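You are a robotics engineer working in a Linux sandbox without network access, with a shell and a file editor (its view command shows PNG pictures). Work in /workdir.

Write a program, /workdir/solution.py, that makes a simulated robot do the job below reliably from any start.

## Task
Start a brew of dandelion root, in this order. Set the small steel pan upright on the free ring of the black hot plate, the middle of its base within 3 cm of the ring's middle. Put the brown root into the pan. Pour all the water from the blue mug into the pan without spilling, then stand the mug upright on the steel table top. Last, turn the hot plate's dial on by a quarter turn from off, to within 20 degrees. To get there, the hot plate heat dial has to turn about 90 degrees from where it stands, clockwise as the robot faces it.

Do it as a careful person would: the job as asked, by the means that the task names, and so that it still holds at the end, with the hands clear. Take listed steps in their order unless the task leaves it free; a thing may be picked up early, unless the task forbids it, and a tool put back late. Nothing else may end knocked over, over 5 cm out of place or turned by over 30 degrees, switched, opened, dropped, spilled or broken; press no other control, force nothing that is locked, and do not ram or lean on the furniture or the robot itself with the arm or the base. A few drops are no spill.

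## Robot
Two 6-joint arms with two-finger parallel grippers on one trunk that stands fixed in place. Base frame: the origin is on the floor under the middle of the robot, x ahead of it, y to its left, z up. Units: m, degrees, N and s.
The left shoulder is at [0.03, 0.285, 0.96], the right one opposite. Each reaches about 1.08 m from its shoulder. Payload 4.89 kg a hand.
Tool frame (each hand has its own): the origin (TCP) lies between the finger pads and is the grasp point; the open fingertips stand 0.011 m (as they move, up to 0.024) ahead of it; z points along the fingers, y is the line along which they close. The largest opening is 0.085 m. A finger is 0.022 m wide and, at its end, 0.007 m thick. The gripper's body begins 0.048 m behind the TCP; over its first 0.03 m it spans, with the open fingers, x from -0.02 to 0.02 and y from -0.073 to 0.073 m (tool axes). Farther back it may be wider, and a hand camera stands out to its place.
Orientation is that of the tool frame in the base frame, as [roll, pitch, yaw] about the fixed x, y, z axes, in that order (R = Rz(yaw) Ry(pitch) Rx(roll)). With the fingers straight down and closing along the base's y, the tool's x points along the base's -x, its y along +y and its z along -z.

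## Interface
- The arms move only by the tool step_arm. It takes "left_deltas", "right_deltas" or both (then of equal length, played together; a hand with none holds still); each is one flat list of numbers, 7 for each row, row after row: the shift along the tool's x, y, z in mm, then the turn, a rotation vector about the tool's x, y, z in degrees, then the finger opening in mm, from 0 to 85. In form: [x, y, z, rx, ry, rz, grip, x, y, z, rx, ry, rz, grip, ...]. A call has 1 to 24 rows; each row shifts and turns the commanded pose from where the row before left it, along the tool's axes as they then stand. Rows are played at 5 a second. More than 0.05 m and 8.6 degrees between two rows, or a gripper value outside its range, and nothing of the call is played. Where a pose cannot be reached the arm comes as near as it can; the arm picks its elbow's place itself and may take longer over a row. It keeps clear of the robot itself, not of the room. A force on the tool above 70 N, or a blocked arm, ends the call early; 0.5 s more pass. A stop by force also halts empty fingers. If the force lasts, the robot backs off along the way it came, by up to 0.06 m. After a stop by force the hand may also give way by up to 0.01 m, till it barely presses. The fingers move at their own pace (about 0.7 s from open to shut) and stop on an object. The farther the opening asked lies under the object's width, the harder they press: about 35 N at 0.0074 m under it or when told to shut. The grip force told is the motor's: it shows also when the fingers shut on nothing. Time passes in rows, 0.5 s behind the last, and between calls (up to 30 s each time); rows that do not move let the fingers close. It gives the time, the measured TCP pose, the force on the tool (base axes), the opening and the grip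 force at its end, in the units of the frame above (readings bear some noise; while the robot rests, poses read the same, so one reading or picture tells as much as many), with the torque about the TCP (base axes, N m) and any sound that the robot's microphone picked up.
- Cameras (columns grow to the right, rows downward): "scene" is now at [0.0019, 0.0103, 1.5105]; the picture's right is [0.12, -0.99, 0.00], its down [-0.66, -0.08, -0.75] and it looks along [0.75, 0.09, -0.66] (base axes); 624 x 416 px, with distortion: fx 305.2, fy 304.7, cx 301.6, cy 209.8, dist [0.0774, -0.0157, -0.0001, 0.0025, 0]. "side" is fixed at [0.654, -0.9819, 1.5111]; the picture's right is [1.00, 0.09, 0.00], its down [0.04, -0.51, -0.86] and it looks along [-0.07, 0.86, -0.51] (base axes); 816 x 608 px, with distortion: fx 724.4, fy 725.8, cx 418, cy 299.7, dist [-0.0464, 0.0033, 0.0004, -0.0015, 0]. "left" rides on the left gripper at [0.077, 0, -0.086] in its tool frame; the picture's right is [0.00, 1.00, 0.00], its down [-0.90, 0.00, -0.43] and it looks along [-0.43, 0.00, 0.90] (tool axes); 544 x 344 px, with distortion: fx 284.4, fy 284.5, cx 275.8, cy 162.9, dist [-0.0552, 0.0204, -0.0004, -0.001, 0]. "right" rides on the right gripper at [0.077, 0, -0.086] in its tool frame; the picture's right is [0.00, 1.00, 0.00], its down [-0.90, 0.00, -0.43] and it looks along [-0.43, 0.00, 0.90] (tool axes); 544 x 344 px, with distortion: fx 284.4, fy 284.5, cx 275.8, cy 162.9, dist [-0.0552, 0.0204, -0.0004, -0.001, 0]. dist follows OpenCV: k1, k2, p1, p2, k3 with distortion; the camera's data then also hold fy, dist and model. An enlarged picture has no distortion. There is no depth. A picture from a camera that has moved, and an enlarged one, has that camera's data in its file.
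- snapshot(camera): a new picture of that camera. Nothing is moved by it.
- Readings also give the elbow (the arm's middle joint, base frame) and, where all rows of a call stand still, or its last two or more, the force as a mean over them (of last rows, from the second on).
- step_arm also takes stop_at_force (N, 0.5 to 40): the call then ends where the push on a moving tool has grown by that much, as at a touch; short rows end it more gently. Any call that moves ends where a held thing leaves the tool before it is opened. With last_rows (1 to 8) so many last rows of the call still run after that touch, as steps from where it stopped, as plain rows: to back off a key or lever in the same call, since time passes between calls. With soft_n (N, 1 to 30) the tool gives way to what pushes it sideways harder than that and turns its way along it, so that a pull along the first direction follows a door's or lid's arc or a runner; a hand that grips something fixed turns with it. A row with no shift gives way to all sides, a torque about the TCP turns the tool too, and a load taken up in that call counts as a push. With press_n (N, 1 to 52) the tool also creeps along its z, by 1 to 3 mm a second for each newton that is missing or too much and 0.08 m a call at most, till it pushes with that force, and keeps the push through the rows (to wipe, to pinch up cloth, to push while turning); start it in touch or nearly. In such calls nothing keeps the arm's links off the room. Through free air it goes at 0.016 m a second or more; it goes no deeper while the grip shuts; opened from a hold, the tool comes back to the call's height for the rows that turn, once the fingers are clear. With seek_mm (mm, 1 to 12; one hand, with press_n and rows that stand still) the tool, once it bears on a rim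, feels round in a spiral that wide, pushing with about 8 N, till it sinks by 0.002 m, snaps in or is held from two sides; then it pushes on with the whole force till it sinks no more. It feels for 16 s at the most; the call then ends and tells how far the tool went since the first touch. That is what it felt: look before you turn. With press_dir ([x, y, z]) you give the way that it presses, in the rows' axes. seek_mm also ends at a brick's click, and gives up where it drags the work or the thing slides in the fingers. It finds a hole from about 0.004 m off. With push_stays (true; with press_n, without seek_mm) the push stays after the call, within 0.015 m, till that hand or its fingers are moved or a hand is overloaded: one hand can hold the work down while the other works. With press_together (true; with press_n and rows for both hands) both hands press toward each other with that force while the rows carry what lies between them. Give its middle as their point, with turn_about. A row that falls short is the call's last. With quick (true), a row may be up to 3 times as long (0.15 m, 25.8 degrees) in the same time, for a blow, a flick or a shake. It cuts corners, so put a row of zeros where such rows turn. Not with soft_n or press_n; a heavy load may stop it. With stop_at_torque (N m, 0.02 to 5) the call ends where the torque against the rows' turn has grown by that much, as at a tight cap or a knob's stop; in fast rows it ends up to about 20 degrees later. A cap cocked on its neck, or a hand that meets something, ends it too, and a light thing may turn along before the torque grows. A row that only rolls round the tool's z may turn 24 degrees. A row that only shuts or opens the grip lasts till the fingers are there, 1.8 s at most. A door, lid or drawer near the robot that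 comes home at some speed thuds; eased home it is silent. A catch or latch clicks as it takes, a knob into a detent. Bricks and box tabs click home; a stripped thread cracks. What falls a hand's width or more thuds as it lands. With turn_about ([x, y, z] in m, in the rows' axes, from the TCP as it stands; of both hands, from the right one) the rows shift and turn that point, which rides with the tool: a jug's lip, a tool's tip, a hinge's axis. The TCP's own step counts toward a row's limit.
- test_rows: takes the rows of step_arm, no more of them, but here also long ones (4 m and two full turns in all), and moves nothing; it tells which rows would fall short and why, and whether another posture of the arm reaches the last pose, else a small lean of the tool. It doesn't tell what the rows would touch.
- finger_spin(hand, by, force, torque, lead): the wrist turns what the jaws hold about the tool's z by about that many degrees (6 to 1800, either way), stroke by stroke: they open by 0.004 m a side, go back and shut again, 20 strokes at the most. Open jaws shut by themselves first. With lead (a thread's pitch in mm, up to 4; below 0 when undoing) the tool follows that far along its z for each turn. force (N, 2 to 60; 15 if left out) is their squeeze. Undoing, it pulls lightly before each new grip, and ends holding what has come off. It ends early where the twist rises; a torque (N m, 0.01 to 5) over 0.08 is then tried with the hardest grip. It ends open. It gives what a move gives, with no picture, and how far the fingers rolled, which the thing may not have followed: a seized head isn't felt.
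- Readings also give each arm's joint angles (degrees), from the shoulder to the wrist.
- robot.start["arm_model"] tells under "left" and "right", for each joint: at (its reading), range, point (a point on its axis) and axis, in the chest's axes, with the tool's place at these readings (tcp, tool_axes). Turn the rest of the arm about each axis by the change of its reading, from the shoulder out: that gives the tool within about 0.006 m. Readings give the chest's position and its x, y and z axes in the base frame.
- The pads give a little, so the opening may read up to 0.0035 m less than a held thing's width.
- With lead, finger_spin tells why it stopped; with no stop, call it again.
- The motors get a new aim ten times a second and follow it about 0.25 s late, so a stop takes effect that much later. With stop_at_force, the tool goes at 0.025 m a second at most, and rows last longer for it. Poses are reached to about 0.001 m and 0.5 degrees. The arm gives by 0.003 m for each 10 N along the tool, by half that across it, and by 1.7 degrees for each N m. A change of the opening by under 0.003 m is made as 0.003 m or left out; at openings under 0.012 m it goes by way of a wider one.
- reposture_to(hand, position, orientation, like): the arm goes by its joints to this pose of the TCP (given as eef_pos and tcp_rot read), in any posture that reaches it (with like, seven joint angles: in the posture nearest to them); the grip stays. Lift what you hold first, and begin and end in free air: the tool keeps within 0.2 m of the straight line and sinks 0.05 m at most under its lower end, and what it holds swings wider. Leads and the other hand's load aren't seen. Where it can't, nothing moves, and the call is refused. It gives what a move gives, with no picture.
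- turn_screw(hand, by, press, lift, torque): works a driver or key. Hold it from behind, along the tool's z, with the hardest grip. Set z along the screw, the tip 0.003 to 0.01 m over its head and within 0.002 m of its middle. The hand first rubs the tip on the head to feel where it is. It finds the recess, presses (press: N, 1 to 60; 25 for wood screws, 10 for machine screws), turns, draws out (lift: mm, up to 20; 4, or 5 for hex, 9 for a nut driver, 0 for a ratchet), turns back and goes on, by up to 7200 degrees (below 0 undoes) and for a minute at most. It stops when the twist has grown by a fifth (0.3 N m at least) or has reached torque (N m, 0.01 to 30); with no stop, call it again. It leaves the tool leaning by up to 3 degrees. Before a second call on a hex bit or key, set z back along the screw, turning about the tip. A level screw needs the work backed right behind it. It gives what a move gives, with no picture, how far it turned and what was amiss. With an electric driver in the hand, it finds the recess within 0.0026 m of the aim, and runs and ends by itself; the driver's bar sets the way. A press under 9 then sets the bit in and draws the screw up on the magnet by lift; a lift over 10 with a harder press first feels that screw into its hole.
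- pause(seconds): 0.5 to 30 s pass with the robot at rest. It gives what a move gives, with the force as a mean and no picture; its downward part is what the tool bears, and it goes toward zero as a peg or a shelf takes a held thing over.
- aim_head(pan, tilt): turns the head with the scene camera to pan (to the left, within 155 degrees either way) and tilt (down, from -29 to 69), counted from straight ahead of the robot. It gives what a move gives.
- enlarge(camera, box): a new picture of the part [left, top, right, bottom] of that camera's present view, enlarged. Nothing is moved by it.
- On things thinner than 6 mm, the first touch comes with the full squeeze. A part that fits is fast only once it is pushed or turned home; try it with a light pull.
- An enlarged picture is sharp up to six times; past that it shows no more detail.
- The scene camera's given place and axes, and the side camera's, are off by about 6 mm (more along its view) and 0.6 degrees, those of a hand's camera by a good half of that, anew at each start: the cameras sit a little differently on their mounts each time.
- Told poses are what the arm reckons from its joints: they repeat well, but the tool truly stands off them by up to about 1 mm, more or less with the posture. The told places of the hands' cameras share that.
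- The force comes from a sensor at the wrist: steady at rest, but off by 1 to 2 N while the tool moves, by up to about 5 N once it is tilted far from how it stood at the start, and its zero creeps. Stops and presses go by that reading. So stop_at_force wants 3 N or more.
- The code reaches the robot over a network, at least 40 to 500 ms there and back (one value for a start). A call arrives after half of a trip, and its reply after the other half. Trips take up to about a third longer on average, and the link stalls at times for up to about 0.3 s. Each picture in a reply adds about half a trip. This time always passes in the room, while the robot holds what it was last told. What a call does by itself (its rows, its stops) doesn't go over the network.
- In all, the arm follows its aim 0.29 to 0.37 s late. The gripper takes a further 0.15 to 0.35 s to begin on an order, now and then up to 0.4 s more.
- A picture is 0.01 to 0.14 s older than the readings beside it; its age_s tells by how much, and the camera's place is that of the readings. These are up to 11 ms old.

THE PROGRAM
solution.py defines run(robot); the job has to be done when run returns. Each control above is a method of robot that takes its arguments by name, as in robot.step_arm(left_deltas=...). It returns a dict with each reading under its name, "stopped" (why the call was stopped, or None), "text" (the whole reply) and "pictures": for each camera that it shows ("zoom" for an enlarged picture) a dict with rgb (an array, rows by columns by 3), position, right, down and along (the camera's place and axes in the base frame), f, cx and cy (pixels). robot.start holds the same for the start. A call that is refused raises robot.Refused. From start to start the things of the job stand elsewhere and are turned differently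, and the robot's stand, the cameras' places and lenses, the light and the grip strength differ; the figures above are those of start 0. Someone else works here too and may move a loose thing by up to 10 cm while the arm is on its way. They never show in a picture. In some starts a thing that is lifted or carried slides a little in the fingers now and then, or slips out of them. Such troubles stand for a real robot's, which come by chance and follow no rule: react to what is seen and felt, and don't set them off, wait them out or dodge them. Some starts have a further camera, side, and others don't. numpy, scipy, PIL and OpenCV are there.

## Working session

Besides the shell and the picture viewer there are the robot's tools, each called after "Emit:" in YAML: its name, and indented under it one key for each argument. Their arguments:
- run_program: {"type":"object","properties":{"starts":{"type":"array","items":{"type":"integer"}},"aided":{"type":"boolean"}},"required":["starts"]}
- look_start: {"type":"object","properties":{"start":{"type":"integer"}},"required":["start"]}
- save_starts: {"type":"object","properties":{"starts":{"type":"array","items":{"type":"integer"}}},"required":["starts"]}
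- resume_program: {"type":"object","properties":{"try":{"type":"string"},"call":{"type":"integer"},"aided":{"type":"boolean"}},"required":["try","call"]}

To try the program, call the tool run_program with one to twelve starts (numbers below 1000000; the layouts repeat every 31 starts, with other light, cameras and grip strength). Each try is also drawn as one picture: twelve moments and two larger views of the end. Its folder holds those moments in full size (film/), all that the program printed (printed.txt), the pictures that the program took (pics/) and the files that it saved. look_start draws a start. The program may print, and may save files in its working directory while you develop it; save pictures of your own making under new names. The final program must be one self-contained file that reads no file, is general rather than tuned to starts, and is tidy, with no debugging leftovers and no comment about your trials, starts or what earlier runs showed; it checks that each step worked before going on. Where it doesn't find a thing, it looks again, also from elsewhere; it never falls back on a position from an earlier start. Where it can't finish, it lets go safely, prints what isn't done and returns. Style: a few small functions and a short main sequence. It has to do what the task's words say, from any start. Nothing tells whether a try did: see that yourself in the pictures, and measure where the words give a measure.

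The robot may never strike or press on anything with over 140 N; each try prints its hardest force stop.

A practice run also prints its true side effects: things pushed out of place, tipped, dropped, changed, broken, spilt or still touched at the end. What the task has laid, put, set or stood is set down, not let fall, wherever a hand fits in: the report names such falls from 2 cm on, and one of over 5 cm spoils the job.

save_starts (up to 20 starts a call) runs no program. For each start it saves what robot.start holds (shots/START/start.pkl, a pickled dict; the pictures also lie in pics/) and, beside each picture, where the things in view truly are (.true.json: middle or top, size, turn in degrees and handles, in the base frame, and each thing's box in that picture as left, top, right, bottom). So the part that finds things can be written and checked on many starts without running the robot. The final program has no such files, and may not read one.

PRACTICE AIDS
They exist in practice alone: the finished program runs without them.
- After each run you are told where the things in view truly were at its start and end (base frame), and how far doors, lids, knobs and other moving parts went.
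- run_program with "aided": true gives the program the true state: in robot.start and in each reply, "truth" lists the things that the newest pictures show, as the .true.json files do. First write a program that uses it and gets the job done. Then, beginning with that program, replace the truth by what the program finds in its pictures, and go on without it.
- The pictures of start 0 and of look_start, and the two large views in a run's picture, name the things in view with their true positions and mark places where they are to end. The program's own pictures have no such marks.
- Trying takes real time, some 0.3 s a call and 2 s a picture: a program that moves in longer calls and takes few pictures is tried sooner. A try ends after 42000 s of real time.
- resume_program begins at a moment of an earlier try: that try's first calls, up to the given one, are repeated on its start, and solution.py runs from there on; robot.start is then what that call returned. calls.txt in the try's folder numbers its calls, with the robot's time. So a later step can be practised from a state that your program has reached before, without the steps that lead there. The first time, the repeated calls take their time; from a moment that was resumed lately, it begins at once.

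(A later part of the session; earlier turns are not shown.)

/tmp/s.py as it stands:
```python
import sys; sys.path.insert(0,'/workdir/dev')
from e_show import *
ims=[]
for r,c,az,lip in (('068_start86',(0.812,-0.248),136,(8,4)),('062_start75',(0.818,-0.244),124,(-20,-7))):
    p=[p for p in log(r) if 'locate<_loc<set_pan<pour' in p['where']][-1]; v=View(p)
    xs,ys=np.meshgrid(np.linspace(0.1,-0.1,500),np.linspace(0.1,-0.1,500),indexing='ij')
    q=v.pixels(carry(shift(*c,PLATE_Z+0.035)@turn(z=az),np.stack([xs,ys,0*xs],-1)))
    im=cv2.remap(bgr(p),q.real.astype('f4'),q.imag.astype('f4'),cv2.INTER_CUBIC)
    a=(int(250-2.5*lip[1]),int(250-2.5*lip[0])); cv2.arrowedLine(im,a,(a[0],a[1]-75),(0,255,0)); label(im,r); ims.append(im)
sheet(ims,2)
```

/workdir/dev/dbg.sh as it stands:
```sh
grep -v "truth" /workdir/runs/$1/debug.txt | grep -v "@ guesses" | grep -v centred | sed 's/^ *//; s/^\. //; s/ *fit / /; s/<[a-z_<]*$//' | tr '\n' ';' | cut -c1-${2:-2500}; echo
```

Emit:
run_program:
  starts: [105,119,110,124,129,130,133,134,140,145,153,122]
  aided: true

```text
start 105: the program ran to its end; ended at 238 s after 113 calls; force stops 0; side effects: root broken; picture: runs/121_start105/film.png
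truly, at the start (base frame, m): milk pan middle [0.806, 0.16, 0.949], turned 180.0 degrees; hot plate top [0.815, -0.15, 0.965], turned -90.0 degrees; dandelion root middle [0.586, -0.144, 0.908], turned 85.0 degrees; enamel mug middle [0.583, 0.103, 0.94], turned 0.0 degrees; cooking table top top [0.824, 0.2, 0.9], turned -90.0 degrees; hot plate heat dial middle [0.619, -0.23, 0.937], turned to 210.0 degrees (shut 210.0, open 0.0); mini oven temperature dial middle [0.683, 0.318, 1.092], turned to -0.0 degrees (shut 0.0, open 270.0); mini oven timer dial middle [0.683, 0.318, 0.994], turned to -0.0 degrees (shut 0.0, open 270.0)
truly, at the end (base frame, m): milk pan middle [0.813, -0.078, 1.014], turned 93.0 degrees; hot plate top [0.815, -0.15, 0.965], turned -90.0 degrees; dandelion root middle [0.836, -0.147, 1.005], turned 91.0 degrees; pan top [0.814, -0.153, 0.97], turned 93.0 degrees; enamel mug middle [0.664, 0.122, 0.94], turned -11.0 degrees; cooking table top top [0.824, 0.2, 0.9], turned -90.0 degrees; hot plate heat dial middle [0.618, -0.229, 0.937], turned to 120.0 degrees (shut 210.0, open 0.0)
truly, parts that move: hot plate heat dial turns from 210 (shut) to 0 (open) degrees: 210 at the start, 120 to 210 on the way, 120 at the end; mini oven temperature dial turns from 0 (shut) to 270 (open) degrees: -0 at the start, -0 to -0 on the way, -0 at the end; mini oven timer dial turns from 0 (shut) to 270 (open) degrees: -0 at the start, -0 to -0 on the way, -0 at the end; mini oven door turns from 0 (shut) to 88 (open) degrees: -0 at the start, -0 to -0 on the way, -0 at the end; kettle switch turns from 0 (shut) to 14 (open) degrees: 0 at the start, 0 to 0 on the way, 0 at the end

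start 119: the program ran to its end; ended at 331 s after 143 calls; force stops 0; side effects: none; picture: runs/121_start119/film.png
truly, at the start (base frame, m): milk pan middle [0.868, 0.039, 0.949], turned 180.0 degrees; hot plate top [0.815, -0.2, 0.965], turned -90.0 degrees; dandelion root middle [0.582, -0.184, 0.908], turned -74.0 degrees; enamel mug middle [0.642, 0.174, 0.94], turned 109.0 degrees; cooking table top top [0.824, 0.15, 0.9], turned -90.0 degrees; hot plate heat dial middle [0.619, -0.28, 0.937], turned to 210.0 degrees (shut 210.0, open 0.0); mini oven temperature dial middle [0.683, 0.268, 1.092], turned to -0.0 degrees (shut 0.0, open 270.0)
truly, at the end (base frame, m): milk pan middle [0.778, -0.26, 1.014], turned -124.0 degrees; hot plate top [0.815, -0.2, 0.965], turned -90.0 degrees; dandelion root middle [0.851, -0.203, 1.017], turned 138.0 degrees; pan top [0.822, -0.2, 0.97], turned -124.0 degrees; enamel mug middle [0.673, 0.085, 0.94], turned 21.0 degrees; cooking table top top [0.824, 0.15, 0.9], turned -90.0 degrees; hot plate heat dial middle [0.619, -0.28, 0.937], turned to 120.6 degrees (shut 210.0, open 0.0)
truly, parts that move: hot plate heat dial turns from 210 (shut) to 0 (open) degrees: 210 at the start, 120.6 to 210 on the way, 120.6 at the end; mini oven temperature dial turns from 0 (shut) to 270 (open) degrees: -0 at the start, -0 to -0 on the way, -0 at the end; mini oven timer dial turns from 0 (shut) to 270 (open) degrees: -0 at the start, -0 to -0 on the way, -0 at the end; mini oven door turns from 0 (shut) to 88 (open) degrees: -0 at the start, -0 to -0 on the way, -0 at the end; kettle lid turns from 0 (shut) to 82 (open) degrees: -0 at the start, -0 to -0 on the way, -0 at the end; kettle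 switch turns from 0 (shut) to 14 (open) degrees: 0 at the start, 0 to 0 on the way, 0 at the end
the fingers missed the root. I'll try again.
the mug has slid too far in the fingers. I'll try again.

start 110: the program ran to its end; ended at 226 s after 116 calls; force stops 0; side effects: spilled 38 ml or g; something was spilt; picture: runs/121_start110/film.png
truly, at the start (base frame, m): milk pan middle [0.907, 0.086, 0.949], turned 180.0 degrees; hot plate top [0.865, -0.2, 0.965], turned -90.0 degrees; dandelion root middle [0.599, -0.06, 0.908], turned -85.0 degrees; enamel mug middle [0.648, 0.373, 0.94], turned 8.0 degrees; cooking table top top [0.874, 0.15, 0.9], turned -90.0 degrees; hot plate heat dial middle [0.669, -0.28, 0.937], turned to 210.0 degrees (shut 210.0, open 0.0)
truly, at the end (base frame, m): milk pan middle [0.859, -0.047, 1.014], turned 65.0 degrees; hot plate top [0.866, -0.199, 0.965], turned -90.0 degrees; dandelion root middle [0.864, -0.112, 1.01], turned 117.0 degrees; pan top [0.824, -0.113, 0.97], turned 65.0 degrees; enamel mug middle [0.82, -0.104, 1.031], turned 24.0 degrees; cooking table top top [0.874, 0.15, 0.9], turned -90.0 degrees; hot plate heat dial middle [0.67, -0.279, 0.937], turned to 210.0 degrees (shut 210.0, open 0.0); hot plate middle [0.846, -0.199, 0.932], turned -90.0 degrees; hot plate cord middle [1.132, -0.135, 0.952]; hot plate plug middle [1.188, -0.12, 1.12], turned -90.0 degrees; mini oven temperature dial middle [0.733, 0.268, 1.092], turned to -0.0 degrees (shut 0.0, open 270.0)
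truly, parts that move: hot plate heat dial turns from 210 (shut) to 0 (open) degrees: 210 at the start, 210 to 210 on the way, 210 at the end; mini oven temperature dial turns from 0 (shut) to 270 (open) degrees: -0 at the start, -0 to -0 on the way, -0 at the end; mini oven timer dial turns from 0 (shut) to 270 (open) degrees: -0 at the start, -0 to -0 on the way, -0 at the end; mini oven door turns from 0 (shut) to 88 (open) degrees: -0 at the start, -0 to -0 on the way, -0 at the end; kettle lid turns from 0 (shut) to 82 (open) degrees: -0 at the start, -0 to -0 on the way, -0 at the end
   STOP 76 play<move<pour_water stopped in row 4 (right hand): the arm was blocked; the commanded pose is now the measured one
the arm was stopped: stopped in row 4 (right hand): the arm was blocked; the commanded pose is now the measured one. I'll try again.
   STOP 77 play<let_go stopped in row 3 (right hand): the arm was blocked (forearm on something outside); the commanded pose is now the measured one
the hand met something on its way down to the pan. I'll try again.
the hand met something on its way down to the pan. I'll try again.
the hand met something on its way down to the pan. I'll try again.
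Stopping, as that went wrong too often.
Not done: pour the water; stand the mug on the table; turn the dial.

start 124: the program ran to its end; ended at 215 s after 104 calls; force stops 0; side effects: none; picture: runs/121_start124/film.png
truly, at the start (base frame, m): milk pan middle [0.78, 0.126, 0.949], turned 180.0 degrees; hot plate top [0.865, -0.2, 0.965], turned -90.0 degrees; dandelion root middle [0.601, -0.114, 0.908], turned -99.0 degrees; enamel mug middle [0.654, 0.342, 0.94], turned 111.0 degrees; hot plate heat dial middle [0.669, -0.28, 0.937], turned to 210.0 degrees (shut 210.0, open 0.0); mini oven temperature dial middle [0.733, 0.268, 1.092], turned to -0.0 degrees (shut 0.0, open 270.0)
truly, at the end (base frame, m): milk pan middle [0.859, -0.129, 1.014], turned 91.0 degrees; hot plate top [0.865, -0.2, 0.965], turned -90.0 degrees; dandelion root middle [0.874, -0.195, 1.004], turned -62.0 degrees; pan top [0.857, -0.204, 0.97], turned 91.0 degrees; enamel mug middle [0.673, 0.088, 0.94], turned 162.0 degrees; cooking table top top [0.874, 0.15, 0.9], turned -90.0 degrees; hot plate heat dial middle [0.669, -0.28, 0.937], turned to 120.0 degrees (shut 210.0, open 0.0)
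truly, parts that move: hot plate heat dial turns from 210 (shut) to 0 (open) degrees: 210 at the start, 120 to 210 on the way, 120 at the end; mini oven temperature dial turns from 0 (shut) to 270 (open) degrees: -0 at the start, -0 to -0 on the way, -0 at the end; mini oven timer dial turns from 0 (shut) to 270 (open) degrees: -0 at the start, -0 to -0 on the way, -0 at the end; mini oven door turns from 0 (shut) to 88 (open) degrees: -0 at the start, -0 to -0 on the way, -0 at the end; kettle lid turns from 0 (shut) to 82 (open) degrees: -0 at the start, -0 to -0 on the way, -0 at the end; kettle switch turns from 0 (shut) to 14 (open) degrees: 0 at the start, 0 to 0 on the way, 0 at the end

start 129: the program ran to its end; ended at 225 s after 117 calls; force stops 0; side effects: none; picture: runs/121_start129/film.png
truly, at the start (base frame, m): milk pan middle [0.89, 0.038, 0.949], turned 180.0 degrees; hot plate top [0.865, -0.25, 0.965], turned -90.0 degrees; dandelion root middle [0.637, -0.164, 0.908], turned -105.0 degrees; enamel mug middle [0.65, 0.115, 0.94], turned 90.0 degrees; cooking table top top [0.874, 0.1, 0.9], turned -90.0 degrees; hot plate heat dial middle [0.669, -0.33, 0.937], turned to 210.0 degrees (shut 210.0, open 0.0); mini oven temperature dial middle [0.733, 0.219, 1.092], turned to -0.0 degrees (shut 0.0, open 270.0)
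truly, at the end (base frame, m): milk pan middle [0.87, -0.186, 1.014], turned 88.0 degrees; hot plate top [0.865, -0.251, 0.965], turned -90.0 degrees; dandelion root middle [0.887, -0.253, 1.012], turned 128.0 degrees; pan top [0.864, -0.261, 0.97], turned 88.0 degrees; enamel mug middle [0.708, 0.042, 0.94], turned 34.0 degrees; cooking table top top [0.874, 0.1, 0.9], turned -90.0 degrees; hot plate heat dial middle [0.669, -0.332, 0.937], turned to 119.6 degrees (shut 210.0, open 0.0)
truly, parts that move: hot plate heat dial turns from 210 (shut) to 0 (open) degrees: 210 at the start, 119.6 to 210 on the way, 119.6 at the end; mini oven temperature dial turns from 0 (shut) to 270 (open) degrees: -0 at the start, -0 to -0 on the way, -0 at the end; mini oven timer dial turns from 0 (shut) to 270 (open) degrees: -0 at the start, -0 to -0 on the way, -0 at the end; mini oven door turns from 0 (shut) to 88 (open) degrees: -0 at the start, -0 to -0 on the way, -0 at the end; kettle lid turns from 0 (shut) to 82 (open) degrees: -0 at the start, -0 to -0 on the way, -0 at the end; kettle switch turns from 0 (shut) to 14 (open) degrees: 0 at the start, 0 to 0 on the way, 0 at the end

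start 130: the program ran to its end; ended at 260 s after 117 calls; force stops 0; side effects: none; picture: runs/121_start130/film.png
truly, at the start (base frame, m): milk pan middle [0.678, 0.127, 0.949], turned 180.0 degrees; hot plate top [0.815, -0.2, 0.965], turned -90.0 degrees; dandelion root middle [0.56, -0.077, 0.908], turned -82.0 degrees; pan top [0.753, 0.124, 0.905], turned 180.0 degrees; enamel mug middle [0.626, 0.327, 0.94], turned 105.0 degrees; cooking table top top [0.824, 0.15, 0.9], turned -90.0 degrees; hot plate heat dial middle [0.619, -0.28, 0.937], turned to 210.0 degrees (shut 210.0, open 0.0); mini oven temperature dial middle [0.683, 0.268, 1.092], turned to -0.0 degrees (shut 0.0, open 270.0); mini oven timer dial middle [0.683, 0.268, 0.994], turned to -0.0 degrees (shut 0.0, open 270.0)
truly, at the end (base frame, m): milk pan middle [0.767, -0.265, 1.014], turned -123.0 degrees; hot plate top [0.815, -0.2, 0.965], turned -90.0 degrees; dandelion root middle [0.819, -0.186, 1.012], turned -63.0 degrees; pan top [0.811, -0.204, 0.97], turned -123.0 degrees; enamel mug middle [0.621, 0.083, 0.94], turned 164.0 degrees; cooking table top top [0.824, 0.15, 0.9], turned -90.0 degrees; hot plate heat dial middle [0.619, -0.281, 0.937], turned to 120.3 degrees (shut 210.0, open 0.0)
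truly, parts that move: hot plate heat dial turns from 210 (shut) to 0 (open) degrees: 210 at the start, 120.3 to 210 on the way, 120.3 at the end; mini oven temperature dial turns from 0 (shut) to 270 (open) degrees: -0 at the start, -0 to -0 on the way, -0 at the end; mini oven timer dial turns from 0 (shut) to 270 (open) degrees: -0 at the start, -0 to -0 on the way, -0 at the end; mini oven door turns from 0 (shut) to 88 (open) degrees: -0 at the start, -0 to -0 on the way, -0 at the end; kettle lid turns from 0 (shut) to 82 (open) degrees: -0 at the start, -0 to -0 on the way, -0 at the end; kettle switch turns from 0 (shut) to 14 (open) degrees: 0 at the start, 0 to 0 on the way, 0 at the end

start 133: the program ran to its end; ended at 200 s after 102 calls; force stops 0; side effects: none; picture: runs/121_start133/film.png
truly, at the start (base frame, m): milk pan middle [0.9, 0.061, 0.949], turned 180.0 degrees; hot plate top [0.865, -0.2, 0.965], turned -90.0 degrees; dandelion root middle [0.594, -0.137, 0.908], turned -90.0 degrees; enamel mug middle [0.65, 0.165, 0.94], turned 90.0 degrees; cooking table top top [0.874, 0.15, 0.9], turned -90.0 degrees; hot plate heat dial middle [0.669, -0.28, 0.937], turned to 210.0 degrees (shut 210.0, open 0.0); mini oven temperature dial middle [0.733, 0.268, 1.092], turned to -0.0 degrees (shut 0.0, open 270.0)
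truly, at the end (base frame, m): milk pan middle [0.818, -0.263, 1.014], turned -124.0 degrees; hot plate top [0.865, -0.2, 0.965], turned -90.0 degrees; dandelion root middle [0.881, -0.193, 1.005], turned -64.0 degrees; pan top [0.863, -0.202, 0.97], turned -124.0 degrees; enamel mug middle [0.704, 0.094, 0.94], turned 33.0 degrees; cooking table top top [0.874, 0.15, 0.9], turned -90.0 degrees; hot plate heat dial middle [0.669, -0.281, 0.937], turned to 120.3 degrees (shut 210.0, open 0.0)
truly, parts that move: hot plate heat dial turns from 210 (shut) to 0 (open) degrees: 210 at the start, 120.3 to 210 on the way, 120.3 at the end; mini oven temperature dial turns from 0 (shut) to 270 (open) degrees: -0 at the start, -0 to -0 on the way, -0 at the end; mini oven timer dial turns from 0 (shut) to 270 (open) degrees: -0 at the start, -0 to -0 on the way, -0 at the end; kettle lid turns from 0 (shut) to 82 (open) degrees: -0 at the start, -0 to -0 on the way, -0 at the end; mini oven door turns from 0 (shut) to 88 (open) degrees: -0 at the start, -0 to -0 on the way, -0 at the end; kettle switch turns from 0 (shut) to 14 (open) degrees: 0 at the start, 0 to 0 on the way, 0 at the end

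start 134: the program ran to its end; ended at 219 s after 100 calls; force stops 0; side effects: spilled 18 ml or g; something was spilt; picture: runs/121_start134/film.png
truly, at the start (base frame, m): milk pan middle [0.887, 0.096, 0.949], turned 180.0 degrees; hot plate top [0.865, -0.25, 0.965], turned -90.0 degrees; dandelion root middle [0.654, -0.039, 0.908], turned -135.0 degrees; enamel mug middle [0.657, 0.141, 0.94], turned -71.0 degrees; cooking table top top [0.874, 0.1, 0.9], turned -90.0 degrees; hot plate heat dial middle [0.669, -0.33, 0.937], turned to 210.0 degrees (shut 210.0, open 0.0); mini oven temperature dial middle [0.733, 0.219, 1.092], turned to -0.0 degrees (shut 0.0, open 270.0); mini oven timer dial middle [0.733, 0.219, 0.994], turned to -0.0 degrees (shut 0.0, open 270.0); hot plate middle [0.845, -0.25, 0.932], turned -90.0 degrees; mini oven door middle [0.747, 0.439, 1.043], turned to -0.0 degrees (shut 0.0, open 88.0)
truly, at the end (base frame, m): milk pan middle [0.862, -0.183, 1.014], turned 92.0 degrees; hot plate top [0.865, -0.25, 0.965], turned -90.0 degrees; dandelion root middle [0.876, -0.263, 1.007], turned 122.0 degrees; pan top [0.861, -0.258, 0.97], turned 92.0 degrees; enamel mug middle [0.709, 0.039, 0.94], turned 26.0 degrees; cooking table top top [0.874, 0.1, 0.9], turned -90.0 degrees; hot plate heat dial middle [0.669, -0.331, 0.937], turned to 120.0 degrees (shut 210.0, open 0.0)
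truly, parts that move: hot plate heat dial turns from 210 (shut) to 0 (open) degrees: 210 at the start, 120 to 210 on the way, 120 at the end; mini oven temperature dial turns from 0 (shut) to 270 (open) degrees: -0 at the start, -0 to -0 on the way, -0 at the end; mini oven timer dial turns from 0 (shut) to 270 (open) degrees: -0 at the start, -0 to -0 on the way, -0 at the end; mini oven door turns from 0 (shut) to 88 (open) degrees: -0 at the start, -0 to -0 on the way, -0 at the end; kettle lid turns from 0 (shut) to 82 (open) degrees: -0 at the start, -0 to -0 on the way, -0 at the end; kettle switch turns from 0 (shut) to 14 (open) degrees: 0 at the start, 0 to 0 on the way, 0 at the end

start 140: the program ran to its end; ended at 244 s after 114 calls; force stops 0; side effects: none; picture: runs/121_start140/film.png
truly, at the start (base frame, m): milk pan middle [0.863, 0.029, 0.949], turned 180.0 degrees; hot plate top [0.865, -0.2, 0.965], turned -90.0 degrees; dandelion root middle [0.627, -0.138, 0.908], turned 66.0 degrees; enamel mug middle [0.663, 0.297, 0.94], turned -84.0 degrees; cooking table top top [0.874, 0.15, 0.9], turned -90.0 degrees; hot plate heat dial middle [0.669, -0.28, 0.937], turned to 210.0 degrees (shut 210.0, open 0.0); mini oven temperature dial middle [0.733, 0.268, 1.092], turned to -0.0 degrees (shut 0.0, open 270.0)
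truly, at the end (base frame, m): milk pan middle [0.827, -0.255, 1.014], turned -114.0 degrees; hot plate top [0.865, -0.2, 0.965], turned -90.0 degrees; dandelion root middle [0.879, -0.182, 1.004], turned 94.0 degrees; pan top [0.86, -0.188, 0.97], turned -114.0 degrees; enamel mug middle [0.68, 0.076, 0.94], turned -151.0 degrees; cooking table top top [0.874, 0.15, 0.9], turned -90.0 degrees; hot plate heat dial middle [0.668, -0.279, 0.937], turned to 118.5 degrees (shut 210.0, open 0.0)
truly, parts that move: hot plate heat dial turns from 210 (shut) to 0 (open) degrees: 210 at the start, 118.5 to 210 on the way, 118.5 at the end; mini oven temperature dial turns from 0 (shut) to 270 (open) degrees: -0 at the start, -0 to -0 on the way, -0 at the end; mini oven timer dial turns from 0 (shut) to 270 (open) degrees: -0 at the start, -0 to -0 on the way, -0 at the end; mini oven door turns from 0 (shut) to 88 (open) degrees: -0 at the start, -0 to -0 on the way, -0 at the end; kettle switch turns from 0 (shut) to 14 (open) degrees: 0 at the start, 0 to 0 on the way, 0 at the end

start 145: the program ran to its end; ended at 270 s after 123 calls; force stops 0; side effects: none; picture: runs/121_start145/film.png
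truly, at the start (base frame, m): milk pan middle [0.855, 0.118, 0.949], turned 180.0 degrees; hot plate top [0.815, -0.2, 0.965], turned -90.0 degrees; dandelion root middle [0.58, -0.127, 0.908], turned -100.0 degrees; enamel mug middle [0.622, 0.327, 0.94], turned -109.0 degrees; cooking table top top [0.824, 0.15, 0.9], turned -90.0 degrees; hot plate heat dial middle [0.619, -0.28, 0.937], turned to 210.0 degrees (shut 210.0, open 0.0); mini oven door middle [0.697, 0.489, 1.043], turned to -0.0 degrees (shut 0.0, open 88.0)
truly, at the end (base frame, m): milk pan middle [0.81, -0.126, 1.014], turned 93.0 degrees; hot plate top [0.815, -0.2, 0.965], turned -90.0 degrees; dandelion root middle [0.838, -0.195, 1.012], turned -95.0 degrees; pan top [0.811, -0.201, 0.97], turned 93.0 degrees; enamel mug middle [0.633, 0.068, 0.94], turned -158.0 degrees; cooking table top top [0.824, 0.15, 0.9], turned -90.0 degrees; hot plate heat dial middle [0.619, -0.28, 0.937], turned to 119.8 degrees (shut 210.0, open 0.0)
truly, parts that move: hot plate heat dial turns from 210 (shut) to 0 (open) degrees: 210 at the start, 119.8 to 210 on the way, 119.8 at the end; mini oven door turns from 0 (shut) to 88 (open) degrees: -0 at the start, -0 to -0 on the way, -0 at the end; mini oven temperature dial turns from 0 (shut) to 270 (open) degrees: -0 at the start, -0 to -0 on the way, -0 at the end; mini oven timer dial turns from 0 (shut) to 270 (open) degrees: -0 at the start, -0 to -0 on the way, -0 at the end
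the pan seems to have been moved. I'll try again.

start 153: the program ran to its end; ended at 355 s after 155 calls; force stops 0; side effects: none; picture: runs/121_start153/film.png
truly, at the start (base frame, m): milk pan middle [0.701, -0.582, 0.949], turned 135.0 degrees; hot plate top [0.471, -0.753, 0.965], turned -135.0 degrees; dandelion root middle [0.474, -0.512, 0.908], turned 136.0 degrees; enamel mug middle [0.723, -0.232, 0.94], turned 94.0 degrees; cooking table top top [0.724, -0.512, 0.9], turned -135.0 degrees; hot plate heat dial middle [0.275, -0.67, 0.937], turned to 210.0 degrees (shut 210.0, open 0.0); mini oven temperature dial middle [0.708, -0.328, 1.092], turned to -0.0 degrees (shut 0.0, open 270.0); hot plate middle [0.456, -0.739, 0.932], turned -135.0 degrees; mini oven timer dial middle [0.708, -0.328, 0.994], turned to -0.0 degrees (shut 0.0, open 270.0)
truly, at the end (base frame, m): milk pan middle [0.397, -0.775, 1.014], turned -164.0 degrees; hot plate top [0.47, -0.753, 0.965], turned -135.0 degrees; dandelion root middle [0.465, -0.776, 1.004], turned 165.0 degrees; pan top [0.47, -0.758, 0.97], turned -164.0 degrees; enamel mug middle [0.561, -0.43, 0.94], turned 23.0 degrees; cooking table top top [0.724, -0.512, 0.9], turned -135.0 degrees; hot plate heat dial middle [0.275, -0.671, 0.937], turned to 120.6 degrees (shut 210.0, open 0.0); hot plate middle [0.456, -0.739, 0.932], turned -135.0 degrees
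truly, parts that move: hot plate heat dial turns from 210 (shut) to 0 (open) degrees: 210 at the start, 120.6 to 210 on the way, 120.6 at the end; mini oven temperature dial turns from 0 (shut) to 270 (open) degrees: -0 at the start, -0 to -0 on the way, -0 at the end; mini oven timer dial turns from 0 (shut) to 270 (open) degrees: -0 at the start, -0 to -0 on the way, -0 at the end; mini oven door turns from 0 (shut) to 88 (open) degrees: -0 at the start, -0 to -0 on the way, -0 at the end
the arm was stopped: it fell short. I'll try again.

start 122: the program ran to its end; ended at 289 s after 125 calls; force stops 0; side effects: none; picture: runs/121_start122/film.png
truly, at the start (base frame, m): milk pan middle [0.701, -0.582, 0.949], turned 135.0 degrees; hot plate top [0.471, -0.753, 0.965], turned -135.0 degrees; dandelion root middle [0.474, -0.512, 0.908], turned 136.0 degrees; enamel mug middle [0.723, -0.232, 0.94], turned 94.0 degrees; cooking table top top [0.724, -0.512, 0.9], turned -135.0 degrees; hot plate heat dial middle [0.275, -0.67, 0.937], turned to 210.0 degrees (shut 210.0, open 0.0); mini oven temperature dial middle [0.708, -0.328, 1.092], turned to -0.0 degrees (shut 0.0, open 270.0)
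truly, at the end (base frame, m): milk pan middle [0.397, -0.771, 1.014], turned -165.0 degrees; hot plate top [0.471, -0.753, 0.965], turned -135.0 degrees; dandelion root middle [0.468, -0.777, 1.005], turned 174.0 degrees; pan top [0.471, -0.755, 0.97], turned -165.0 degrees; enamel mug middle [0.541, -0.43, 0.94], turned 132.0 degrees; cooking table top top [0.724, -0.512, 0.9], turned -135.0 degrees; hot plate heat dial middle [0.276, -0.672, 0.937], turned to 120.1 degrees (shut 210.0, open 0.0); hot plate middle [0.457, -0.739, 0.932], turned -135.0 degrees
truly, parts that move: hot plate heat dial turns from 210 (shut) to 0 (open) degrees: 210 at the start, 120.1 to 210 on the way, 120.1 at the end; mini oven temperature dial turns from 0 (shut) to 270 (open) degrees: -0 at the start, -0 to -0 on the way, -0 at the end; mini oven timer dial turns from 0 (shut) to 270 (open) degrees: -0 at the start, -0 to -0 on the way, -0 at the end; mini oven door turns from 0 (shut) to 88 (open) degrees: -0 at the start, -0 to -0 on the way, -0 at the end; kettle lid turns from 0 (shut) to 82 (open) degrees: -0 at the start, -0 to -0 on the way, -0 at the end
```

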